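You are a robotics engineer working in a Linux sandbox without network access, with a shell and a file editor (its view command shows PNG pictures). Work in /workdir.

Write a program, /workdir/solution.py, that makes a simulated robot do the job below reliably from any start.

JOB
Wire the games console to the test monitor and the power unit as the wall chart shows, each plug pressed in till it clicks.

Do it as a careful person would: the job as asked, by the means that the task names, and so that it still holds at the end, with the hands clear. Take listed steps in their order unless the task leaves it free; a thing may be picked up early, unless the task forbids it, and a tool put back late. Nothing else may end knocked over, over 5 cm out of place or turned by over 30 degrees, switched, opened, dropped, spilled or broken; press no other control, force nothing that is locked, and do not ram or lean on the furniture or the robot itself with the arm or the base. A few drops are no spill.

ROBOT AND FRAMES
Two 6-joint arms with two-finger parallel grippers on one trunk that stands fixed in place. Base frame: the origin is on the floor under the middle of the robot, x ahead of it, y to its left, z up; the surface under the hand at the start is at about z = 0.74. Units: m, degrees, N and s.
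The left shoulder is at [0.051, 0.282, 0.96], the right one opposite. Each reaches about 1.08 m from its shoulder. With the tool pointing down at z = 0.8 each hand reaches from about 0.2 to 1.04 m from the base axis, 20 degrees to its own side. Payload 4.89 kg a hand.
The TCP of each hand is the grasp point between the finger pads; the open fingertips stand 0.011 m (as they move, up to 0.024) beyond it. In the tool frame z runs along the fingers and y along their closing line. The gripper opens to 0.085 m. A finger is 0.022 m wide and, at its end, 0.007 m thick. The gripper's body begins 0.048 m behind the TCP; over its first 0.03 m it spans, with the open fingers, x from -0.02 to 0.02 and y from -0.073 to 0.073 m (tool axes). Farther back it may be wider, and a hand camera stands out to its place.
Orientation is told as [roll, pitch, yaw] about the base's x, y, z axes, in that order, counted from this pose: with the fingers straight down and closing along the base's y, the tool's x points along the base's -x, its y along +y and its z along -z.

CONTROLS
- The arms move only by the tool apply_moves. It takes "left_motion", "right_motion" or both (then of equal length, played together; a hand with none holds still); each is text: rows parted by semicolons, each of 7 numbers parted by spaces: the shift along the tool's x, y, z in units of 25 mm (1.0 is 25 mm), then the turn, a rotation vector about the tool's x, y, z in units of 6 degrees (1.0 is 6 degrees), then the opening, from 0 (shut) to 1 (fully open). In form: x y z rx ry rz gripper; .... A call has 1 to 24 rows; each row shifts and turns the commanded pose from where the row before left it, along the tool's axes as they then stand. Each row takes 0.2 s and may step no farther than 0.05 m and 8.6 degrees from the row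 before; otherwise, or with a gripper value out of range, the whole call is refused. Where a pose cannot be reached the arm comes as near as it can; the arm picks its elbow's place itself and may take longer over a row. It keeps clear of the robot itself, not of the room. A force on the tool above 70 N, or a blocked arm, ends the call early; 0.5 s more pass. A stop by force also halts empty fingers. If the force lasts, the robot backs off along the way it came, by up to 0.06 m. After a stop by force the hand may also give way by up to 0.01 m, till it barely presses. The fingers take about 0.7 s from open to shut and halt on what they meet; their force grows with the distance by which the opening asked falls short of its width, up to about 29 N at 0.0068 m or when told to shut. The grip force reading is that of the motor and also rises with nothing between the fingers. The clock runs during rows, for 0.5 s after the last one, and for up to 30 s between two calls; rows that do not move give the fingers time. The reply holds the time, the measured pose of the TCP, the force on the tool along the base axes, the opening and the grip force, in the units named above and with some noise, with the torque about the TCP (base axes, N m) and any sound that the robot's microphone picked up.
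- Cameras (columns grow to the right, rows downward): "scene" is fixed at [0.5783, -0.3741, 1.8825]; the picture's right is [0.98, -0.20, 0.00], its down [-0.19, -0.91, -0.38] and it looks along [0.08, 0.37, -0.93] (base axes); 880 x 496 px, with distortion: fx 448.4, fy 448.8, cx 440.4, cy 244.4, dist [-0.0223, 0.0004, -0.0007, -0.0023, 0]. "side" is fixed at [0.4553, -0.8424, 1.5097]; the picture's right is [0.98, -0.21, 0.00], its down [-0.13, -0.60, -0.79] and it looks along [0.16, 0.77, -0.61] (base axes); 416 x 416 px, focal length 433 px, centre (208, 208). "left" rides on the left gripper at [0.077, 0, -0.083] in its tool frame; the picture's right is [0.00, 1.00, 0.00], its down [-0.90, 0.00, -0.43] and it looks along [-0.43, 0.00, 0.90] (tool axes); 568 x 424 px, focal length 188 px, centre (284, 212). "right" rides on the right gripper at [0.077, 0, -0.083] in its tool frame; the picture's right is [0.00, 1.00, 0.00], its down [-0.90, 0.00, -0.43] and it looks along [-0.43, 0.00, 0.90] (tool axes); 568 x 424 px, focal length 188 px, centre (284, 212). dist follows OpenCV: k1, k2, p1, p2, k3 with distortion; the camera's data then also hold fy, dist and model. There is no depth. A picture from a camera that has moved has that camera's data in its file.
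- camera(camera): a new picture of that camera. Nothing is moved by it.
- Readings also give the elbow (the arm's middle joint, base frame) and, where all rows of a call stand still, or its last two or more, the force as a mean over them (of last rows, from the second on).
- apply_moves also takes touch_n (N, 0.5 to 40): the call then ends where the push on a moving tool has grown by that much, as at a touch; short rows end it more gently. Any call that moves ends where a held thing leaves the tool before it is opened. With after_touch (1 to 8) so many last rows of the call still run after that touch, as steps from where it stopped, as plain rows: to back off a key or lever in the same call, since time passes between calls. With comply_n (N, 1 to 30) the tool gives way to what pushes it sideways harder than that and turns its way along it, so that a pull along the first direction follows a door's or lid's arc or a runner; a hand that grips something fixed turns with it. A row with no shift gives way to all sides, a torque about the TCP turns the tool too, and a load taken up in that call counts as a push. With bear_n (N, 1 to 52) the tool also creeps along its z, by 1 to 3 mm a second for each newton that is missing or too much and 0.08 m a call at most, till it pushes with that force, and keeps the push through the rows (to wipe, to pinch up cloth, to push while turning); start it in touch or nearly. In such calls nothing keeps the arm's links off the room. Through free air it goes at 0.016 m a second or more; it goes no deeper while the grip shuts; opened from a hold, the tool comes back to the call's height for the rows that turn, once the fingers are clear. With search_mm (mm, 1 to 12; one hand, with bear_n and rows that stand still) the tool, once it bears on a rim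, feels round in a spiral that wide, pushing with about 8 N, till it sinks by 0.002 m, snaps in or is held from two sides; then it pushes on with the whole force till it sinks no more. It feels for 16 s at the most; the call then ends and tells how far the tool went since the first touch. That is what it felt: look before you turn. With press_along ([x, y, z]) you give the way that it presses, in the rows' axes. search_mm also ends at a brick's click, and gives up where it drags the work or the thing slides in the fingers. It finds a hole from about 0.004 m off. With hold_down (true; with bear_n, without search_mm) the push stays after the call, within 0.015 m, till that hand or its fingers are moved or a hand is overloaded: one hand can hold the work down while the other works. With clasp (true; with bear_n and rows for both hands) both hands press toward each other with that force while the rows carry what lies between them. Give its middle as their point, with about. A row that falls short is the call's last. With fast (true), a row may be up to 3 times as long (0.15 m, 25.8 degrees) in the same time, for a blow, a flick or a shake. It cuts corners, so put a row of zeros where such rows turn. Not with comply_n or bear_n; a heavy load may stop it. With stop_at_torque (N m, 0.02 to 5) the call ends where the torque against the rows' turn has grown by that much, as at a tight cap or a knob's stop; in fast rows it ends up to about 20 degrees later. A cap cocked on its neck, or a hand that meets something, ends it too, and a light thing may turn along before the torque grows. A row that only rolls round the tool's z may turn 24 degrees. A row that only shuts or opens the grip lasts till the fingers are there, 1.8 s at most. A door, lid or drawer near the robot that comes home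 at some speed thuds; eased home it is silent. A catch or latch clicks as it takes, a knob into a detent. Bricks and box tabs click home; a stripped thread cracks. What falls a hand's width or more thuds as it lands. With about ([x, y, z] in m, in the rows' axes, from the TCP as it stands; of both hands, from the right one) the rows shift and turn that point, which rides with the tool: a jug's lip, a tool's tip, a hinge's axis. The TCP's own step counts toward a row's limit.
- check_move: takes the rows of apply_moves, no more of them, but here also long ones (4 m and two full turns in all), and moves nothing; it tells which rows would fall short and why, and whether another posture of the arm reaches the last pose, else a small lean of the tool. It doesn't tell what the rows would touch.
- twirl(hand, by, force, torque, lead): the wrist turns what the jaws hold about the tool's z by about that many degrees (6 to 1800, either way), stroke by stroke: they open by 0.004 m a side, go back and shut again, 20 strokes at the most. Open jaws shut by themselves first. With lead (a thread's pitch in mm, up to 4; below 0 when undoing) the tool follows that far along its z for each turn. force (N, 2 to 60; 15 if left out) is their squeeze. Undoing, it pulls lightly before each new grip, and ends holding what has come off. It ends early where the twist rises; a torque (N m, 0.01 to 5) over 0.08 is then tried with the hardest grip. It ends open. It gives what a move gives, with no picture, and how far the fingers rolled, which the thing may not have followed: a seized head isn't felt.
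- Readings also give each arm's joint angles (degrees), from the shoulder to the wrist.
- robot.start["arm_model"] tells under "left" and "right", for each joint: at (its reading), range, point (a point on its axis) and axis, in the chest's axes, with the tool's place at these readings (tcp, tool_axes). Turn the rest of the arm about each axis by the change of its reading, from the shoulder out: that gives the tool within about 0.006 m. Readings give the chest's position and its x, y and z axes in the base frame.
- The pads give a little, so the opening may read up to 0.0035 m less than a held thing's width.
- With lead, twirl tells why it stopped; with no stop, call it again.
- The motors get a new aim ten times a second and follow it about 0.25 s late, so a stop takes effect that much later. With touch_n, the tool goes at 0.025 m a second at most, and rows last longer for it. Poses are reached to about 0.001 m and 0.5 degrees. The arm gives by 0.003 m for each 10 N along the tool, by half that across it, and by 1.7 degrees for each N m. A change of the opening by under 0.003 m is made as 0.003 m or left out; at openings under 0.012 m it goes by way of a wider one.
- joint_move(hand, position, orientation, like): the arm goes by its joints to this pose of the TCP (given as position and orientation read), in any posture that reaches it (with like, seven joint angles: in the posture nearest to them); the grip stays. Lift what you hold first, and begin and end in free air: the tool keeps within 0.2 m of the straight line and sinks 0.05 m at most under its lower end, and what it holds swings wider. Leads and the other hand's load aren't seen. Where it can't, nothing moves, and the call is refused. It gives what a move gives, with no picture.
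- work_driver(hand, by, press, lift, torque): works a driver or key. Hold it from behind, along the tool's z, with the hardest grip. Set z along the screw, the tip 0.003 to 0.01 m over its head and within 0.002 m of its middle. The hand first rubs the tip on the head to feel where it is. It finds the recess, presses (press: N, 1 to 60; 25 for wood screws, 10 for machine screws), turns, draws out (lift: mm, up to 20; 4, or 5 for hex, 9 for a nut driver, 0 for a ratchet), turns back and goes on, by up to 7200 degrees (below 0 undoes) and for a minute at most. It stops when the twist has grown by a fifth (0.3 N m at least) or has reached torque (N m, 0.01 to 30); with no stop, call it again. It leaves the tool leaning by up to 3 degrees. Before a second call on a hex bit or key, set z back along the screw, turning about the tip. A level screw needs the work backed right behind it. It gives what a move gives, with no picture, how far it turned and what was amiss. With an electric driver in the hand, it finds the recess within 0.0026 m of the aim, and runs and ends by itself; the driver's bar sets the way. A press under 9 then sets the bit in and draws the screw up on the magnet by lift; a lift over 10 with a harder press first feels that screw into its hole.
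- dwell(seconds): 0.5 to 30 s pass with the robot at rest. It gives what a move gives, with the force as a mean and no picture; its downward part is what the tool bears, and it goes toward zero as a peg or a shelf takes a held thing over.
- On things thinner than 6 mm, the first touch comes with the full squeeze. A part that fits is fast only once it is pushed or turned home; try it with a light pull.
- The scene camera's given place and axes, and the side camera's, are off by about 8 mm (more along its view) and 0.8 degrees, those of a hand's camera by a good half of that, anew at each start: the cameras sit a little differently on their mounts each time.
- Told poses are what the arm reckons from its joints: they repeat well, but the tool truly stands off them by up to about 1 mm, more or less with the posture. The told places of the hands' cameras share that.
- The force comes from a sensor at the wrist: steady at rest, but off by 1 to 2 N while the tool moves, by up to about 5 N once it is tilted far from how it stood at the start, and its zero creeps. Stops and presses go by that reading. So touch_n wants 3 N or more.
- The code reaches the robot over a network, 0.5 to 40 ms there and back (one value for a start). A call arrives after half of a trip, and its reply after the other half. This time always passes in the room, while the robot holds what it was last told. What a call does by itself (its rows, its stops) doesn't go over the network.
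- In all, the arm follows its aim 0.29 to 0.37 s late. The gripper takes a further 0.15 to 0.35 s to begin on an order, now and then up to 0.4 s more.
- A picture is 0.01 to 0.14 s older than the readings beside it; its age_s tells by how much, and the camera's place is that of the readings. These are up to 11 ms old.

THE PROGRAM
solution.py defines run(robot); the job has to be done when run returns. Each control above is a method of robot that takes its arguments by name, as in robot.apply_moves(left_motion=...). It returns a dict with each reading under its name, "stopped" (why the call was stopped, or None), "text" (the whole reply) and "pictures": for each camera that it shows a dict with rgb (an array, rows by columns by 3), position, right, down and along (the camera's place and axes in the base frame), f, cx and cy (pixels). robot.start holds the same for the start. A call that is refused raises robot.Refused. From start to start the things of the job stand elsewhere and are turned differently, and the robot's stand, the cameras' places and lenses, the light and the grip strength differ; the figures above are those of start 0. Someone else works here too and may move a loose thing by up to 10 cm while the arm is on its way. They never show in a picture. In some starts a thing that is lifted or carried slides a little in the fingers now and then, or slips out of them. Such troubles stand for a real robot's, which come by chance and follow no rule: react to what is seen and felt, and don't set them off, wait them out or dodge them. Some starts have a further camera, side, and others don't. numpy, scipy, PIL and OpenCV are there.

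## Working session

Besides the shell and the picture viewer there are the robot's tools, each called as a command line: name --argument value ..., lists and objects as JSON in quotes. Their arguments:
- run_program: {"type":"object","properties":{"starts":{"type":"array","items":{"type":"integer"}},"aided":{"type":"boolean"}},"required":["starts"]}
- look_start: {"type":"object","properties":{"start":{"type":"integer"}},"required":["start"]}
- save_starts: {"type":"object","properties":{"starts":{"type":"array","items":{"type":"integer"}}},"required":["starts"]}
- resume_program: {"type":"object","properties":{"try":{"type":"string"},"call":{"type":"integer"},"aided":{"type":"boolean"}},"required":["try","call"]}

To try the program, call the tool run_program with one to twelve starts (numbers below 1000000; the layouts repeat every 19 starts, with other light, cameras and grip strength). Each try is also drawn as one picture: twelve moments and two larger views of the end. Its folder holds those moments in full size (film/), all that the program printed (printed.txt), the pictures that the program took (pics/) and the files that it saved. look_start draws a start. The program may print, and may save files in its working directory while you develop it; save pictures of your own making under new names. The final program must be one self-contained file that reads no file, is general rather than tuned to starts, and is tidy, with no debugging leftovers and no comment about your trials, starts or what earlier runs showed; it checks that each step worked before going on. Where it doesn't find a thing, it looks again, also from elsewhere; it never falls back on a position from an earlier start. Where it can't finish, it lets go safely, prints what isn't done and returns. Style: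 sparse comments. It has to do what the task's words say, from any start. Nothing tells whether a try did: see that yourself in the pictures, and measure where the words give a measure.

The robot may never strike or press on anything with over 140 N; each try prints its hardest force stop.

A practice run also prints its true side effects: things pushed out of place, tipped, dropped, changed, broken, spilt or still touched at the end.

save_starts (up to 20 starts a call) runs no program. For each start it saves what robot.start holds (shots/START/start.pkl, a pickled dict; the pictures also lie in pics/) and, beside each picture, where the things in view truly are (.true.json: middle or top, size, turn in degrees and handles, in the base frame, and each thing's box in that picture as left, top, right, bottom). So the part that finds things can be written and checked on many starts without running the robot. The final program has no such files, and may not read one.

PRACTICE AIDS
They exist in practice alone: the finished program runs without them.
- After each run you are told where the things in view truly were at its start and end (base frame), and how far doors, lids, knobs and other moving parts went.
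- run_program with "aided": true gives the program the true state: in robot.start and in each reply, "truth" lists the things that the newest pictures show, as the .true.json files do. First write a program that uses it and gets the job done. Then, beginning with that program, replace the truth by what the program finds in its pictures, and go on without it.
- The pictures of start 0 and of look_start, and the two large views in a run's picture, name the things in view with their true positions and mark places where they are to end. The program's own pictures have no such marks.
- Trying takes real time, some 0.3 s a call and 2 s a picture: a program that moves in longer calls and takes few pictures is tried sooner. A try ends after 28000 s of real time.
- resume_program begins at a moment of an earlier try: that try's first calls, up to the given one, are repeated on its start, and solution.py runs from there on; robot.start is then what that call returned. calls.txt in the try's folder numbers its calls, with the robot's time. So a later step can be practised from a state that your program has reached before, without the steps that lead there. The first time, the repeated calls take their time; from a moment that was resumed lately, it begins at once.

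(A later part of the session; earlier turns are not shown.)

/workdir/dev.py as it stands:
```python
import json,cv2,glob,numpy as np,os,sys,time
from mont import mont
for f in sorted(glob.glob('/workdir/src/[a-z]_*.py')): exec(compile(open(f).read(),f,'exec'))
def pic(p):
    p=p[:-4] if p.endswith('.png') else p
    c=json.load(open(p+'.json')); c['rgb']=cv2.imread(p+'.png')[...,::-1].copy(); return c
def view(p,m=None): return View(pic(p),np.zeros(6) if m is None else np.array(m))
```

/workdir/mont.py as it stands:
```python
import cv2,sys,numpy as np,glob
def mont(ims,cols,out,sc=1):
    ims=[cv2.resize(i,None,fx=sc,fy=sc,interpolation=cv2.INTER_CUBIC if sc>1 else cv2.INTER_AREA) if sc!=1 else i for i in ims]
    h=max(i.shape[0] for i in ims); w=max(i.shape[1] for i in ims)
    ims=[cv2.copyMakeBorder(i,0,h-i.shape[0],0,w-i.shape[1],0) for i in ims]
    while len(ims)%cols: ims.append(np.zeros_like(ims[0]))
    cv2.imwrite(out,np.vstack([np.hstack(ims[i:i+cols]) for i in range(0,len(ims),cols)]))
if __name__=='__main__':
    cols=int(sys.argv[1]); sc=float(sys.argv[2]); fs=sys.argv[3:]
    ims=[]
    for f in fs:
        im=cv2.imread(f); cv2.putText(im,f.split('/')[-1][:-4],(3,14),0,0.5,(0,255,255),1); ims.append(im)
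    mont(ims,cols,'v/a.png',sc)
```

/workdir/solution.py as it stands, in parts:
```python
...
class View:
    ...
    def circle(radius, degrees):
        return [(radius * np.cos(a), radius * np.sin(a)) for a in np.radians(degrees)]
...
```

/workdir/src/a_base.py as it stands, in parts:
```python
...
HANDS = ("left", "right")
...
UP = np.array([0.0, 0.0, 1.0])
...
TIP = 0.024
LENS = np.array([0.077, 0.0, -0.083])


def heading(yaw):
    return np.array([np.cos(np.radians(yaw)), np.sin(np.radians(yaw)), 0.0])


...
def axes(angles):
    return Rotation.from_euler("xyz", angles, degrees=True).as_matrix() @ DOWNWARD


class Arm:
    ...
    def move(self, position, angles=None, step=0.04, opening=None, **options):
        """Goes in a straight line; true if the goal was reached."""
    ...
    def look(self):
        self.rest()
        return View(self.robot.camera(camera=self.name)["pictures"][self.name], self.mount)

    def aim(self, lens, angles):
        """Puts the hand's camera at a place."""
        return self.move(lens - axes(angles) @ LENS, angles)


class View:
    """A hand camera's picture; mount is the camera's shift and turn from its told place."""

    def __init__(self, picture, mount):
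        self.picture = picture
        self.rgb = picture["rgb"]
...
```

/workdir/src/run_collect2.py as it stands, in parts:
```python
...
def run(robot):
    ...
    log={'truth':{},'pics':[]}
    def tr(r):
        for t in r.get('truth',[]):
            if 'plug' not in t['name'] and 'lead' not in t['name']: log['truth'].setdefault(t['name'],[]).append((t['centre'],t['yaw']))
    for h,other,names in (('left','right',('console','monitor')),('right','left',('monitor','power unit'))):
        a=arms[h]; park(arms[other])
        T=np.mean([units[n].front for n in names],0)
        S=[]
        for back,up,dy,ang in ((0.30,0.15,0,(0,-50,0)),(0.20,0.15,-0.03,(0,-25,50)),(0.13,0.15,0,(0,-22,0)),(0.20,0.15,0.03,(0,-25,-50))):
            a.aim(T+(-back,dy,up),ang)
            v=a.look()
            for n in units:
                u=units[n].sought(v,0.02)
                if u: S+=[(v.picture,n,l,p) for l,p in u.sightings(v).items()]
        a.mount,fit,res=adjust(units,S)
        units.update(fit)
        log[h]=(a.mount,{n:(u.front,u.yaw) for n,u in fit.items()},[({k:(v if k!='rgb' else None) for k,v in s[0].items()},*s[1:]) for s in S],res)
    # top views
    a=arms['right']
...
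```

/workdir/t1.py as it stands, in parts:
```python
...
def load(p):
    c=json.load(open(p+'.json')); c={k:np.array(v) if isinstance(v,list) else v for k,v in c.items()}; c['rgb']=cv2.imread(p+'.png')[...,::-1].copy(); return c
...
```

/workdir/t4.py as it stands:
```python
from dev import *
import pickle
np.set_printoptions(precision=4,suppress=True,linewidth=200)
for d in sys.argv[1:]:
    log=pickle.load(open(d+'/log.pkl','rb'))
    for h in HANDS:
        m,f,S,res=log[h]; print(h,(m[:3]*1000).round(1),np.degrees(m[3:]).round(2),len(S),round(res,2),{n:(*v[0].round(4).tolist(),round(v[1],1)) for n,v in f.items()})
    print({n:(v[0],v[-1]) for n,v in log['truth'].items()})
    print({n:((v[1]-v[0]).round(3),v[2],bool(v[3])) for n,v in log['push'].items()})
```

run_program --starts '[8,17]' --aided true

```text
start 8: the program ran to its end; ended at 72 s after 53 calls; force stops 0; side effects: none; picture: runs/007_start8/film.png
truly, at the start (base frame, m): yellow phono lead middle [0.835, -0.022, 0.743]; yellow phono plug middle [0.801, 0.237, 0.746], turned -173.0 degrees; yellow phono plug middle [0.885, -0.278, 0.746], turned -168.0 degrees; white phono lead middle [0.797, -0.077, 0.743]; white phono plug middle [0.774, 0.183, 0.746], turned -175.0 degrees; white phono plug middle [0.822, -0.336, 0.746], turned -175.0 degrees; red phono lead middle [0.592, -0.022, 0.743]; red phono plug middle [0.594, 0.239, 0.746], turned -180.0 degrees; red phono plug middle [0.594, -0.282, 0.746], turned -180.0 degrees; grey supply lead middle [0.866, -0.085, 0.743]; grey supply plug middle [0.876, 0.176, 0.746], turned 178.0 degrees; grey supply plug middle [0.859, -0.347, 0.746], turned 180.0 degrees; grey supply lead middle [0.667, -0.191, 0.743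]; grey supply plug middle [0.629, 0.068, 0.746], turned -171.0 degrees; grey supply plug middle [0.707, -0.449, 0.746], turned -171.0 degrees
truly, at the end (base frame, m): yellow phono lead middle [0.835, -0.022, 0.743]; yellow phono plug middle [0.801, 0.237, 0.746], turned -173.0 degrees; yellow phono plug middle [0.885, -0.278, 0.746], turned -168.0 degrees; white phono lead middle [0.797, -0.077, 0.743]; white phono plug middle [0.774, 0.183, 0.746], turned -175.0 degrees; white phono plug middle [0.822, -0.336, 0.746], turned -175.0 degrees; red phono lead middle [0.592, -0.022, 0.743]; red phono plug middle [0.594, 0.239, 0.746], turned -180.0 degrees; red phono plug middle [0.594, -0.282, 0.746], turned -180.0 degrees; grey supply lead middle [0.866, -0.085, 0.743]; grey supply plug middle [0.876, 0.176, 0.746], turned 178.0 degrees; grey supply plug middle [0.859, -0.347, 0.746], turned 180.0 degrees; grey supply lead middle [0.667, -0.191, 0.743]; grey supply plug middle [0.629, 0.068, 0.746], turned -171.0 degrees; grey supply plug middle [0.707, -0.449, 0.746], turned -171.0 degrees; power unit middle [0.995, -0.392, 0.773], turned -89.0 degrees

start 17: the program ran to its end; ended at 70 s after 53 calls; force stops 0; side effects: none; picture: runs/007_start17/film.png
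truly, at the start (base frame, m): yellow phono lead middle [0.633, 0.031, 0.743]; yellow phono plug middle [0.624, 0.291, 0.746], turned -173.0 degrees; yellow phono plug middle [0.643, -0.229, 0.746], turned -173.0 degrees; white phono lead middle [0.57, -0.08, 0.743]; white phono plug middle [0.577, 0.18, 0.746], turned 179.0 degrees; white phono plug middle [0.564, -0.341, 0.746], turned 179.0 degrees; red phono lead middle [0.458, -0.053, 0.743]; red phono plug middle [0.475, 0.207, 0.746], turned 177.0 degrees; red phono plug middle [0.444, -0.313, 0.746], turned 177.0 degrees; grey supply lead middle [0.638, -0.022, 0.743]; grey supply plug middle [0.593, 0.235, 0.746], turned -169.0 degrees; grey supply plug middle [0.703, -0.275, 0.746], turned -166.0 degrees; grey supply lead middle [0.577, -0.126, 0.743]; grey supply plug middle [0.513, 0.127, 0.746], turned -165.0 degrees; grey supply plug middle [0.645, -0.378, 0.746], turned -165.0 degrees; games console middle [0.809, 0.148, 0.802], turned -87.0 degrees
truly, at the end (base frame, m): yellow phono lead middle [0.633, 0.031, 0.743]; yellow phono plug middle [0.624, 0.291, 0.746], turned -173.0 degrees; yellow phono plug middle [0.643, -0.229, 0.746], turned -173.0 degrees; white phono lead middle [0.57, -0.08, 0.743]; white phono plug middle [0.577, 0.18, 0.746], turned 179.0 degrees; white phono plug middle [0.564, -0.341, 0.746], turned 179.0 degrees; red phono lead middle [0.458, -0.053, 0.743]; red phono plug middle [0.475, 0.207, 0.746], turned 177.0 degrees; red phono plug middle [0.444, -0.313, 0.746], turned 177.0 degrees; grey supply lead middle [0.638, -0.022, 0.743]; grey supply plug middle [0.593, 0.235, 0.746], turned -169.0 degrees; grey supply plug middle [0.703, -0.275, 0.746], turned -166.0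 degrees; grey supply lead middle [0.577, -0.126, 0.743]; grey supply plug middle [0.513, 0.127, 0.746], turned -165.0 degrees; grey supply plug middle [0.645, -0.378, 0.746], turned -165.0 degrees; power unit middle [0.838, -0.352, 0.773], turned -94.0 degrees
```

```bash
cd /workdir; python3 t4.py runs/007*; python3 mont.py 4 0.7 $(ls runs/007_start8/pics/*.png | grep -v 000_ | tail -n +3| head -16)
```

```text
left [-0.   0.2  1.6] [-0.44 -0.02 -0.19] 18 0.08 {'console': (0.7054, 0.1453, 0.7777, 3.0), 'monitor': (0.7244, -0.1253, 0.7777, 3.3), 'power unit': (0.7384, -0.3425, 0.7777, -4.2)}
right [-0.1  3.5 -5.2] [0.22 0.11 0.21] 15 0.06 {'console': (0.7013, 0.1438, 0.7778, 2.5), 'monitor': (0.7197, -0.1261, 0.7778, 3.1), 'power unit': (0.7326, -0.3423, 0.7778, -4.6)}
{'power unit': (([0.838, -0.352, 0.773], -94.0), ([0.838, -0.352, 0.773], -94.0)), 'games console': (([0.809, 0.148, 0.802], -87.0), ([0.809, 0.148, 0.802], -87.0)), 'test monitor': (([0.826, -0.122, 0.864], -87.0), ([0.826, -0.122, 0.864], -87.0))}
{}
left [-0.   2.7  3.8] [-0.39  0.78 -0.35] 18 0.1 {'console': (0.8997, 0.1083, 0.7803, 0.1), 'monitor': (0.9004, -0.1715, 0.7803, 0.1), 'power unit': (0.8907, -0.3951, 0.7803, 1.3)}
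right [-0.  -0.1 -4. ] [ 0.32  0.46 -0.17] 16 0.05 {'console': (0.902, 0.1026, 0.7765, -0.2), 'monitor': (0.9031, -0.176, 0.7765, 0.1), 'power unit': (0.8935, -0.3997, 0.7765, 1.1)}
{'power unit': (([0.995, -0.392, 0.773], -89.0), ([0.995, -0.392, 0.773], -89.0)), 'games console': (([1.005, 0.11, 0.802], -90.0), ([1.005, 0.11, 0.802], -90.0)), 'test monitor': (([1.005, -0.17, 0.864], -90.0), ([1.005, -0.17, 0.864], -90.0))}
{}
```

View /workdir/v/a.png

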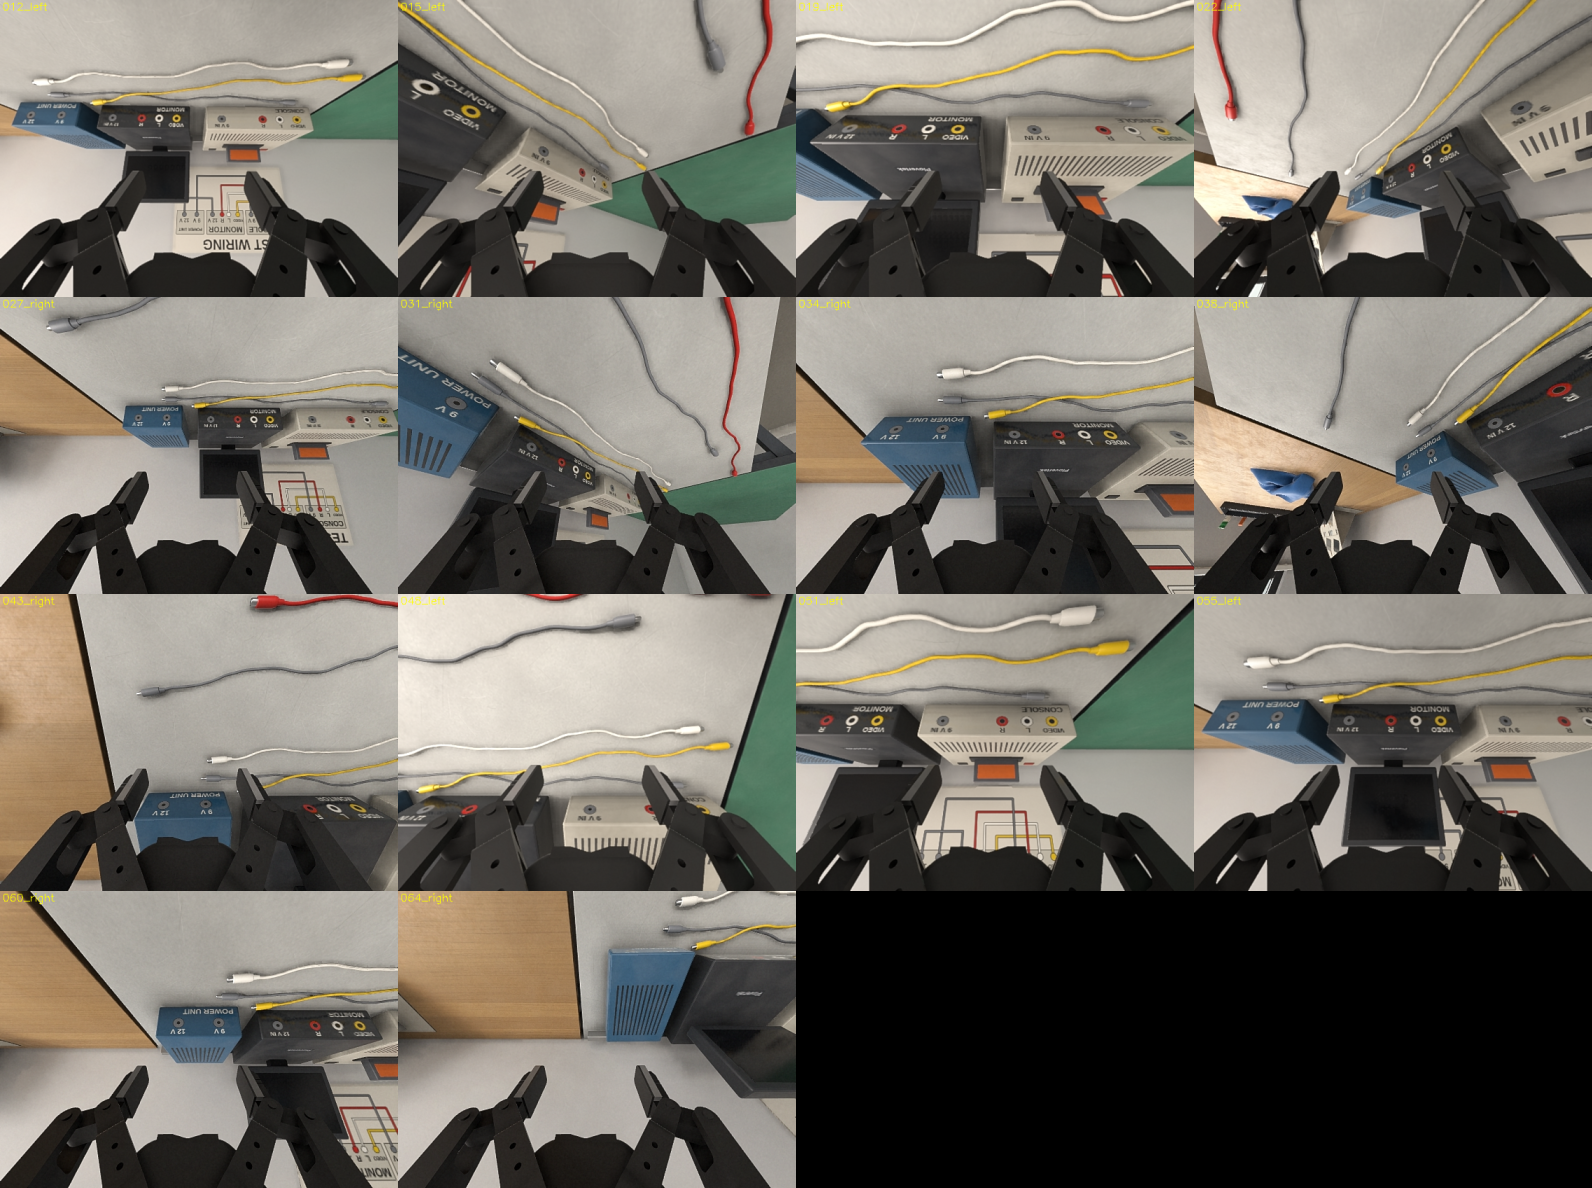

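```bash
cd /workdir
python3 -c "
import cv2,numpy as np
im=cv2.imread('runs/004_start0/pics/007_right.png')[235:,:300]
im=(255*(im/255.)**0.55).astype('u1')
im=cv2.resize(im,None,fx=5,fy=5,interpolation=cv2.INTER_CUBIC)
for u in range(0,300,20): cv2.putText(im,str(u),(u*5,12),0,0.45,(0,0,255)); cv2.line(im,(u*5+2,14),(u*5+2,24),(0,0,255))
for v in range(240,424,20): cv2.putText(im,str(v),(0,(v-235)*5),0,0.45,(0,0,255)); cv2.line(im,(0,(v-235)*5+2),(40,(v-235)*5+2),(0,0,255))
for u in range(0,300,20):
  for v in range(240,424,20): cv2.circle(im,(u*5+2,(v-235)*5+2),1,(0,0,255),-1)
cv2.imwrite('v/a.png',im)"
```

```text
(no output)
```

View /workdir/v/a.png

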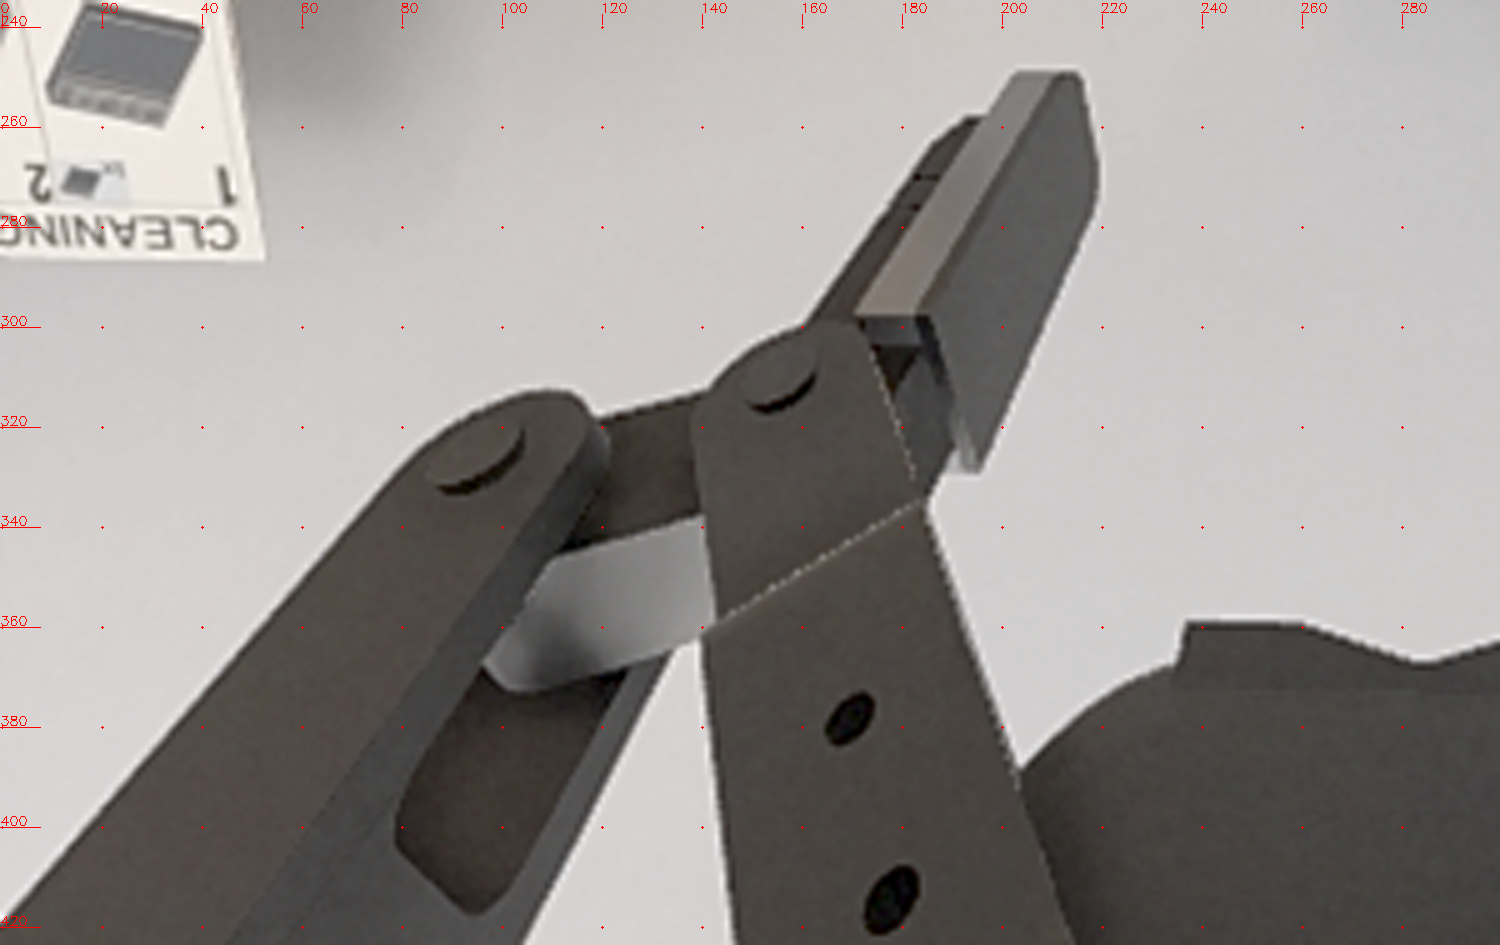

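```bash
cd /workdir; python3 - <<'EOF'
s=open('src/a_base.py').read()
s=s.replace('''LENS = np.array([0.077, 0.0, -0.083])
''','''LENS = np.array([0.077, 0.0, -0.083])
LENS_TILT = 25.5
''')
s=s.replace('''        return self.move(lens - axes(angles) @ LENS, angles)
''','''        return self.move(lens - axes(angles) @ LENS, angles)

    def face(self, target, back, up, spin=0.0, yaw=0.0):
        """Looks at a target from behind and above, the camera rolled by spin, the target clear of the fingers."""
        slope = np.degrees(np.arctan2(back, up))
        turn = Rotation.from_euler("ZYZY", [yaw, -slope, spin, LENS_TILT - 15], degrees=True)
        return self.aim(target - back * heading(yaw) + up * UP, turn.as_euler("xyz", degrees=True))
''')
open('src/a_base.py','w').write(s)
s=open('src/run_collect2.py').read()
i=s.index("        for back,up,dy,ang in"); j=s.index("            v=a.look()")
s=s[:i]+'''        for back,up,spin in ((0.30,0.12,0),(0.2,0.14,65),(0.12,0.16,0),(0.2,0.14,-65)):
            a.face(T,back,up,spin)
'''+s[j:]
open('src/run_collect2.py','w').write(s)
EOF
cat src/a_base.py src/b_units.py src/run_collect2.py > solution.py
```

```text
(no output)
```

run_program --starts '[2,3,4]' --aided true

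```text
start 2: the program crashed; ended at 10 s after 7 calls; force stops 0; side effects: none; picture: runs/008_start2/film.png
truly, at the start (base frame, m): yellow phono lead middle [0.638, 0.13, 0.743]; yellow phono plug middle [0.574, 0.383, 0.746], turned -164.0 degrees; yellow phono plug middle [0.702, -0.123, 0.746], turned -166.0 degrees; white phono lead middle [0.727, -0.07, 0.743]; white phono plug middle [0.726, 0.19, 0.746], turned 180.0 degrees; white phono plug middle [0.73, -0.331, 0.746], turned -180.0 degrees; red phono lead middle [0.533, 0.053, 0.743]; red phono plug middle [0.587, 0.306, 0.746], turned 171.0 degrees; red phono plug middle [0.498, -0.199, 0.746], turned -175.0 degrees; grey supply lead middle [0.748, -0.01, 0.743]; grey supply plug middle [0.73, 0.251, 0.746], turned -175.0 degrees; grey supply plug middle [0.769, -0.27, 0.746], turned -176.0 degrees; grey supply lead middle [0.533, -0.026, 0.743]; grey supply plug middle [0.533, 0.229, 0.746], turned 169.0 degrees; grey supply plug middle [0.524, -0.284, 0.746], turned 173.0 degrees; games console middle [0.858, 0.262, 0.802], turned -90.0 degrees
truly, at the end (base frame, m): yellow phono lead middle [0.638, 0.13, 0.743]; yellow phono plug middle [0.574, 0.383, 0.746], turned -164.0 degrees; yellow phono plug middle [0.702, -0.123, 0.746], turned -166.0 degrees; white phono lead middle [0.727, -0.07, 0.743]; white phono plug middle [0.726, 0.19, 0.746], turned 180.0 degrees; white phono plug middle [0.73, -0.331, 0.746], turned -180.0 degrees; red phono lead middle [0.533, 0.053, 0.743]; red phono plug middle [0.587, 0.306, 0.746], turned 171.0 degrees; red phono plug middle [0.498, -0.199, 0.746], turned -175.0 degrees; grey supply lead middle [0.748, -0.01, 0.743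]; grey supply plug middle [0.73, 0.251, 0.746], turned -175.0 degrees; grey supply plug middle [0.769, -0.27, 0.746], turned -176.0 degrees; grey supply lead middle [0.533, -0.026, 0.743]; grey supply plug middle [0.533, 0.229, 0.746], turned 169.0 degrees; grey supply plug middle [0.524, -0.284, 0.746], turned 173.0 degrees; duster middle [0.61, -0.645, 0.762], its own corners [[0.583, -0.699, 0.741], [0.497, -0.625, 0.741], [0.63, -0.671, 0.792], [0.699, -0.716, 0.743]], 20% lying open
Traceback (most recent call last):
  File "solution.py", line 268, in run
    a.face(T,back,up,spin)
    ~~~~~~^^^^^^^^^^^^^^^^
  File "solution.py", line 97, in face
    turn = Rotation.from_euler("ZYZY", [yaw, -slope, spin, LENS_TILT - 15], degrees=True)
  File "scipy/spatial/transform/_rotation.pyx", line 1413, in scipy.spatial.transform._rotation.Rotation.from_euler
ValueError: Expected axis specification to be a non-empty string of upto 3 characters, got ZYZY

start 3: the program crashed; ended at 10 s after 7 calls; force stops 0; side effects: none; picture: runs/008_start3/film.png
truly, at the start (base frame, m): yellow phono lead middle [0.731, -0.025, 0.744]; yellow phono plug middle [0.682, 0.223, 0.746], turned -169.0 degrees; yellow phono plug middle [0.677, -0.263, 0.746], turned 144.0 degrees; white phono lead middle [0.682, -0.042, 0.743]; white phono plug middle [0.625, 0.213, 0.746], turned -166.0 degrees; white phono plug middle [0.748, -0.295, 0.746], turned -170.0 degrees; red phono lead middle [0.61, -0.119, 0.743]; red phono plug middle [0.595, 0.142, 0.746], turned -175.0 degrees; red phono plug middle [0.627, -0.379, 0.746], turned -176.0 degrees; grey supply lead middle [0.58, -0.045, 0.743]; grey supply plug middle [0.587, 0.217, 0.746], turned 178.0 degrees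; grey supply plug middle [0.578, -0.307, 0.746], turned 179.0 degrees; grey supply lead middle [0.657, -0.145, 0.743]; grey supply plug middle [0.628, 0.115, 0.746], turned -173.0 degrees; grey supply plug middle [0.689, -0.404, 0.746], turned -173.0 degrees; games console middle [0.905, 0.16, 0.802], turned -90.0 degrees
truly, at the end (base frame, m): yellow phono lead middle [0.731, -0.025, 0.744]; yellow phono plug middle [0.682, 0.223, 0.746], turned -169.0 degrees; yellow phono plug middle [0.677, -0.263, 0.746], turned 144.0 degrees; white phono lead middle [0.682, -0.042, 0.743]; white phono plug middle [0.625, 0.213, 0.746], turned -166.0 degrees; white phono plug middle [0.748, -0.295, 0.746], turned -170.0 degrees; red phono lead middle [0.61, -0.119, 0.743]; red phono plug middle [0.595, 0.142, 0.746], turned -175.0 degrees; red phono plug middle [0.627, -0.379, 0.746], turned -176.0 degrees; grey supply lead middle [0.58, -0.045, 0.743]; grey supply plug middle [0.587, 0.217, 0.746], turned 178.0 degrees; grey supply plug middle [0.578, -0.307, 0.746], turned 179.0 degrees; grey supply lead middle [0.657, -0.145, 0.743]; grey supply plug middle [0.628, 0.115, 0.746], turned -173.0 degrees; grey supply plug middle [0.689, -0.404, 0.746], turned -173.0 degrees; duster middle [0.61, -0.745, 0.762], its own corners [[0.583, -0.8, 0.741], [0.496, -0.725, 0.741], [0.63, -0.771, 0.792], [0.699, -0.816, 0.743]], 20% lying open
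Traceback (most recent call last):
  File "solution.py", line 268, in run
    a.face(T,back,up,spin)
    ~~~~~~^^^^^^^^^^^^^^^^
  File "solution.py", line 97, in face
    turn = Rotation.from_euler("ZYZY", [yaw, -slope, spin, LENS_TILT - 15], degrees=True)
  File "scipy/spatial/transform/_rotation.pyx", line 1413, in scipy.spatial.transform._rotation.Rotation.from_euler
ValueError: Expected axis specification to be a non-empty string of upto 3 characters, got ZYZY

start 4: the program crashed; ended at 10 s after 7 calls; force stops 0; side effects: none; picture: runs/008_start4/film.png
truly, at the start (base frame, m): yellow phono lead middle [0.775, -0.062, 0.742]; yellow phono plug middle [0.773, 0.198, 0.746], turned -180.0 degrees; yellow phono plug middle [0.776, -0.322, 0.746], turned -179.0 degrees; white phono lead middle [0.556, -0.025, 0.744]; white phono plug middle [0.553, 0.236, 0.746], turned -179.0 degrees; white phono plug middle [0.579, -0.285, 0.746], turned -177.0 degrees; red phono lead middle [0.518, 0.012, 0.743]; red phono plug middle [0.521, 0.273, 0.746], turned 180.0 degrees; red phono plug middle [0.518, -0.248, 0.746], turned 178.0 degrees; grey supply lead middle [0.581, -0.066, 0.743]; grey supply plug middle [0.648, 0.183, 0.746], turned 165.0 degrees; grey supply plug middle [0.513, -0.314, 0.746], turned 167.0 degrees; grey supply lead middle [0.594, -0.149, 0.743]; grey supply plug middle [0.643, 0.108, 0.746], turned 169.0 degrees; grey supply plug middle [0.546, -0.405, 0.746], turned 170.0 degrees; games console middle [0.904, 0.145, 0.802], turned -90.0 degrees
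truly, at the end (base frame, m): yellow phono lead middle [0.775, -0.062, 0.742]; yellow phono plug middle [0.773, 0.198, 0.746], turned -180.0 degrees; yellow phono plug middle [0.776, -0.322, 0.746], turned -179.0 degrees; white phono lead middle [0.556, -0.025, 0.744]; white phono plug middle [0.553, 0.236, 0.746], turned -179.0 degrees; white phono plug middle [0.579, -0.285, 0.746], turned -177.0 degrees; red phono lead middle [0.518, 0.012, 0.743]; red phono plug middle [0.521, 0.273, 0.746], turned 180.0 degrees; red phono plug middle [0.518, -0.248, 0.746], turned 178.0 degrees; grey supply lead middle [0.581, -0.066, 0.743]; grey supply plug middle [0.648, 0.183, 0.746], turned 165.0 degrees; grey supply plug middle [0.513, -0.314, 0.746], turned 167.0 degrees; grey supply lead middle [0.594, -0.149, 0.743]; grey supply plug middle [0.643, 0.108, 0.746], turned 169.0 degrees; grey supply plug middle [0.546, -0.405, 0.746], turned 170.0 degrees; duster middle [0.61, -0.745, 0.762], its own corners [[0.583, -0.799, 0.741], [0.497, -0.725, 0.741], [0.63, -0.771, 0.792], [0.699, -0.816, 0.743]], 20% lying open
Traceback (most recent call last):
  File "solution.py", line 268, in run
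    a.face(T,back,up,spin)
    ~~~~~~^^^^^^^^^^^^^^^^
  File "solution.py", line 97, in face
    turn = Rotation.from_euler("ZYZY", [yaw, -slope, spin, LENS_TILT - 15], degrees=True)
  File "scipy/spatial/transform/_rotation.pyx", line 1413, in scipy.spatial.transform._rotation.Rotation.from_euler
ValueError: Expected axis specification to be a non-empty string of upto 3 characters, got ZYZY
```

```bash
cd /workdir; python3 t4.py runs/008*; python3 mont.py 4 0.7 $(ls runs/008_start4/pics/*.png | grep -v 000_ | tail -n +3| head -8)
```

```text
Traceback (most recent call last):
  File "/workdir/t4.py", line 5, in <module>
    log=pickle.load(open(d+'/log.pkl','rb'))
                    ~~~~^^^^^^^^^^^^^^^^^^^
FileNotFoundError: [Errno 2] No such file or directory: 'runs/008_start2/log.pkl'
Traceback (most recent call last):
  File "/workdir/mont.py", line 13, in <module>
    mont(ims,cols,'v/a.png',sc)
    ~~~~^^^^^^^^^^^^^^^^^^^^^^^
  File "/workdir/mont.py", line 4, in mont
    h=max(i.shape[0] for i in ims); w=max(i.shape[1] for i in ims)
ValueError: max() iterable argument is empty
```

View /workdir/v/a.png

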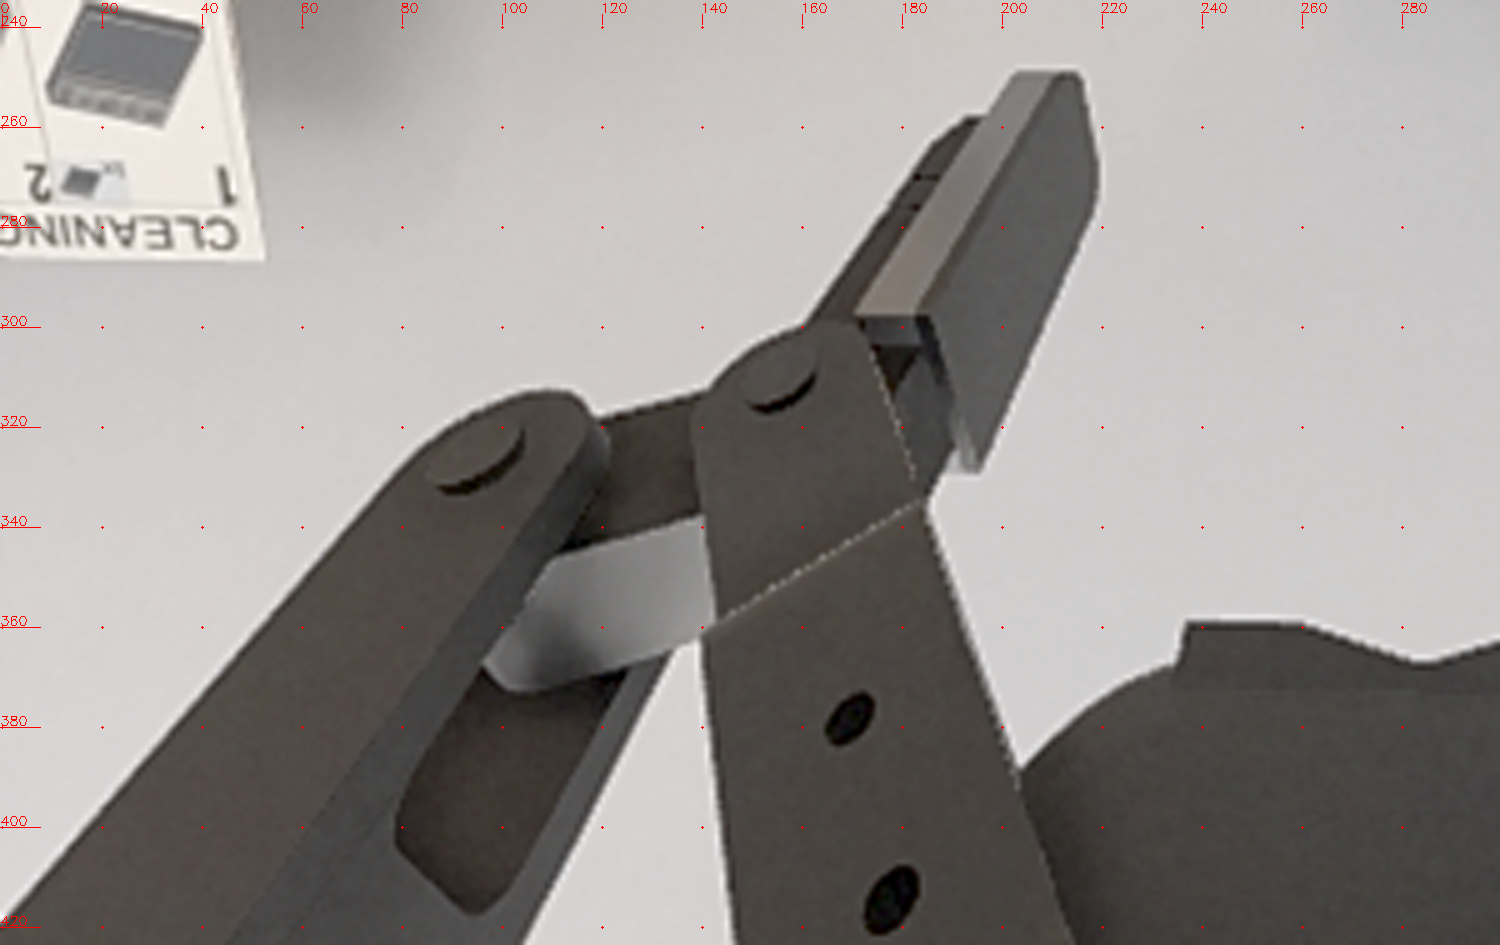

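```bash
cd /workdir; python3 - <<'EOF'
s=open('src/a_base.py').read()
s=s.replace('''        turn = Rotation.from_euler("ZYZY", [yaw, -slope, spin, LENS_TILT - 15], degrees=True)
''','''        turn = (Rotation.from_euler("ZYZ", [yaw, -slope, spin], degrees=True)
                * Rotation.from_euler("y", LENS_TILT - 15, degrees=True))
''')
open('src/a_base.py','w').write(s)
from dev import *
class A(Arm):
    def __init__(s): pass
    def move(s,p,a): print(p.round(3),np.round(a))
for back,up,spin in ((0.30,0.12,0),(0.2,0.14,65),(0.12,0.16,0),(0.2,0.14,-65)): A().face(np.array([0.8,0,0.778]),back,up,spin)
EOF
cat src/a_base.py src/b_units.py src/run_collect2.py > solution.py; rm -rf runs/008*; rm v/a.png
```

```text
[0.611 0.    0.919] [  0. -58.   0.]
[0.693 0.055 0.884] [-50. -14.  66.]
[0.786 0.    0.898] [  0. -26.   0.]
[ 0.693 -0.055  0.884] [ 50. -14. -66.]
```

run_program --starts '[2,4]' --aided true

```text
start 2: the program ran to its end; ended at 76 s after 53 calls; force stops 0; side effects: none; picture: runs/009_start2/film.png
truly, at the start (base frame, m): yellow phono lead middle [0.638, 0.13, 0.743]; yellow phono plug middle [0.574, 0.383, 0.746], turned -164.0 degrees; yellow phono plug middle [0.702, -0.123, 0.746], turned -166.0 degrees; white phono lead middle [0.727, -0.07, 0.743]; white phono plug middle [0.726, 0.19, 0.746], turned 180.0 degrees; white phono plug middle [0.73, -0.331, 0.746], turned -180.0 degrees; red phono lead middle [0.533, 0.053, 0.743]; red phono plug middle [0.587, 0.306, 0.746], turned 171.0 degrees; red phono plug middle [0.498, -0.199, 0.746], turned -175.0 degrees; grey supply lead middle [0.748, -0.01, 0.743]; grey supply plug middle [0.73, 0.251, 0.746], turned -175.0 degrees; grey supply plug middle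 [0.769, -0.27, 0.746], turned -176.0 degrees; grey supply lead middle [0.533, -0.026, 0.743]; grey supply plug middle [0.533, 0.229, 0.746], turned 169.0 degrees; grey supply plug middle [0.524, -0.284, 0.746], turned 173.0 degrees; games console middle [0.858, 0.262, 0.802], turned -90.0 degrees
truly, at the end (base frame, m): yellow phono lead middle [0.638, 0.13, 0.743]; yellow phono plug middle [0.574, 0.383, 0.746], turned -164.0 degrees; yellow phono plug middle [0.702, -0.123, 0.746], turned -166.0 degrees; white phono lead middle [0.727, -0.07, 0.743]; white phono plug middle [0.726, 0.19, 0.746], turned 180.0 degrees; white phono plug middle [0.73, -0.331, 0.746], turned -180.0 degrees; red phono lead middle [0.533, 0.053, 0.743]; red phono plug middle [0.587, 0.306, 0.746], turned 171.0 degrees; red phono plug middle [0.498, -0.199, 0.746], turned -175.0 degrees; grey supply lead middle [0.748, -0.01, 0.743]; grey supply plug middle [0.73, 0.251, 0.746], turned -175.0 degrees; grey supply plug middle [0.769, -0.27, 0.746], turned -176.0 degrees; grey supply lead middle [0.533, -0.026, 0.743]; grey supply plug middle [0.533, 0.229, 0.746], turned 169.0 degrees; grey supply plug middle [0.524, -0.284, 0.746], turned 173.0 degrees; power unit middle [0.905, -0.25, 0.773], turned -90.0 degrees

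start 4: the program ran to its end; ended at 79 s after 53 calls; force stops 0; side effects: none; picture: runs/009_start4/film.png
truly, at the start (base frame, m): yellow phono lead middle [0.775, -0.062, 0.742]; yellow phono plug middle [0.773, 0.198, 0.746], turned -180.0 degrees; yellow phono plug middle [0.776, -0.322, 0.746], turned -179.0 degrees; white phono lead middle [0.556, -0.025, 0.744]; white phono plug middle [0.553, 0.236, 0.746], turned -179.0 degrees; white phono plug middle [0.579, -0.285, 0.746], turned -177.0 degrees; red phono lead middle [0.518, 0.012, 0.743]; red phono plug middle [0.521, 0.273, 0.746], turned 180.0 degrees; red phono plug middle [0.518, -0.248, 0.746], turned 178.0 degrees; grey supply lead middle [0.581, -0.066, 0.743]; grey supply plug middle [0.648, 0.183, 0.746], turned 165.0 degrees; grey supply plug middle [0.513, -0.314, 0.746], turned 167.0 degrees; grey supply lead middle [0.594, -0.149, 0.743]; grey supply plug middle [0.643, 0.108, 0.746], turned 169.0 degrees; grey supply plug middle [0.546, -0.405, 0.746], turned 170.0 degrees; games console middle [0.904, 0.145, 0.802], turned -90.0 degrees
truly, at the end (base frame, m): yellow phono lead middle [0.775, -0.062, 0.742]; yellow phono plug middle [0.773, 0.198, 0.746], turned -180.0 degrees; yellow phono plug middle [0.776, -0.322, 0.746], turned -179.0 degrees; white phono lead middle [0.556, -0.025, 0.744]; white phono plug middle [0.553, 0.236, 0.746], turned -179.0 degrees; white phono plug middle [0.579, -0.285, 0.746], turned -177.0 degrees; red phono lead middle [0.518, 0.012, 0.743]; red phono plug middle [0.521, 0.273, 0.746], turned 180.0 degrees; red phono plug middle [0.518, -0.248, 0.746], turned 178.0 degrees; grey supply lead middle [0.581,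 -0.066, 0.743]; grey supply plug middle [0.648, 0.183, 0.746], turned 165.0 degrees; grey supply plug middle [0.513, -0.314, 0.746], turned 167.0 degrees; grey supply lead middle [0.594, -0.149, 0.743]; grey supply plug middle [0.643, 0.108, 0.746], turned 169.0 degrees; grey supply plug middle [0.546, -0.405, 0.746], turned 170.0 degrees; power unit middle [0.905, -0.35, 0.773], turned -90.0 degrees
```

```bash
cd /workdir; ls runs; python3 t4.py runs/00[89]*
```

```text
002_start0
003_start0
004_start0
004_start1
004_start17
004_start8
005_start1
006_start1
007_start17
007_start8
009_start2
009_start4
left [ 2.5  0.3 -3.7] [ 0.31  0.21 -0.08] 21 0.05 {'console': (0.7526, 0.2611, 0.778, -0.3), 'monitor': (0.7662, -0.0272, 0.778, 2.2), 'power unit': (0.7995, -0.2478, 0.778, 0.5)}
right [ 2.3 -2.   0.5] [ 0.15 -0.4  -0.32] 14 0.05 {'monitor': (0.766, -0.0264, 0.7766, 2.3), 'power unit': (0.8005, -0.2487, 0.7766, 0.0)}
{'power unit': (([0.905, -0.25, 0.773], -90.0), ([0.905, -0.25, 0.773], -90.0)), 'games console': (([0.858, 0.262, 0.802], -90.0), ([0.858, 0.262, 0.802], -90.0)), 'test monitor': (([0.871, -0.023, 0.864], -88.0), ([0.871, -0.023, 0.864], -88.0))}
{}
left [ 2.7 -2.   2.8] [-0.14 -0.23  0.59] 21 0.08 {'console': (0.798, 0.1463, 0.7799, -1.1), 'monitor': (0.7658, -0.1206, 0.7799, -5.4), 'power unit': (0.7902, -0.3399, 0.7799, 1.1)}
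right [-0.5  7.3  4.5] [ 0.42  0.34 -0.09] 15 0.09 {'console': (0.7946, 0.1394, 0.7763, -1.1), 'monitor': (0.7699, -0.121, 0.7763, -4.6), 'power unit': (0.7994, -0.3469, 0.7763, 0.9)}
{'power unit': (([0.905, -0.35, 0.773], -90.0), ([0.905, -0.35, 0.773], -90.0)), 'games console': (([0.904, 0.145, 0.802], -90.0), ([0.904, 0.145, 0.802], -90.0)), 'test monitor': (([0.873, -0.131, 0.865], -95.0), ([0.873, -0.131, 0.865], -95.0))}
{}
```

```bash
cd /workdir; cat > t6.py <<'EOF'
from dev import *
import pickle,collections
log=pickle.load(open(sys.argv[1]+'/log.pkl','rb'))
for h in HANDS:
    print(h,collections.Counter((tuple(np.round(s[0]['position'],2).tolist()),s[1]) for s in log[h][2]))
EOF
python3 t6.py runs/009_start4;  python3 mont.py 4 0.7 $(ls runs/009_start4/pics/*.png | grep -v 000_ | tail -n +3| head -8)
```

```text
left Counter({((0.48, 0.0, 0.9), 'console'): 4, ((0.48, 0.0, 0.9), 'monitor'): 4, ((0.66, 0.0, 0.94), 'console'): 4, ((0.66, 0.0, 0.94), 'monitor'): 4, ((0.58, 0.0, 0.92), 'monitor'): 3, ((0.48, 0.0, 0.9), 'power unit'): 2})
right Counter({((0.48, -0.23, 0.9), 'console'): 4, ((0.66, -0.23, 0.94), 'monitor'): 4, ((0.48, -0.23, 0.9), 'monitor'): 3, ((0.48, -0.23, 0.9), 'power unit'): 2, ((0.58, -0.23, 0.92), 'power unit'): 2})
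```

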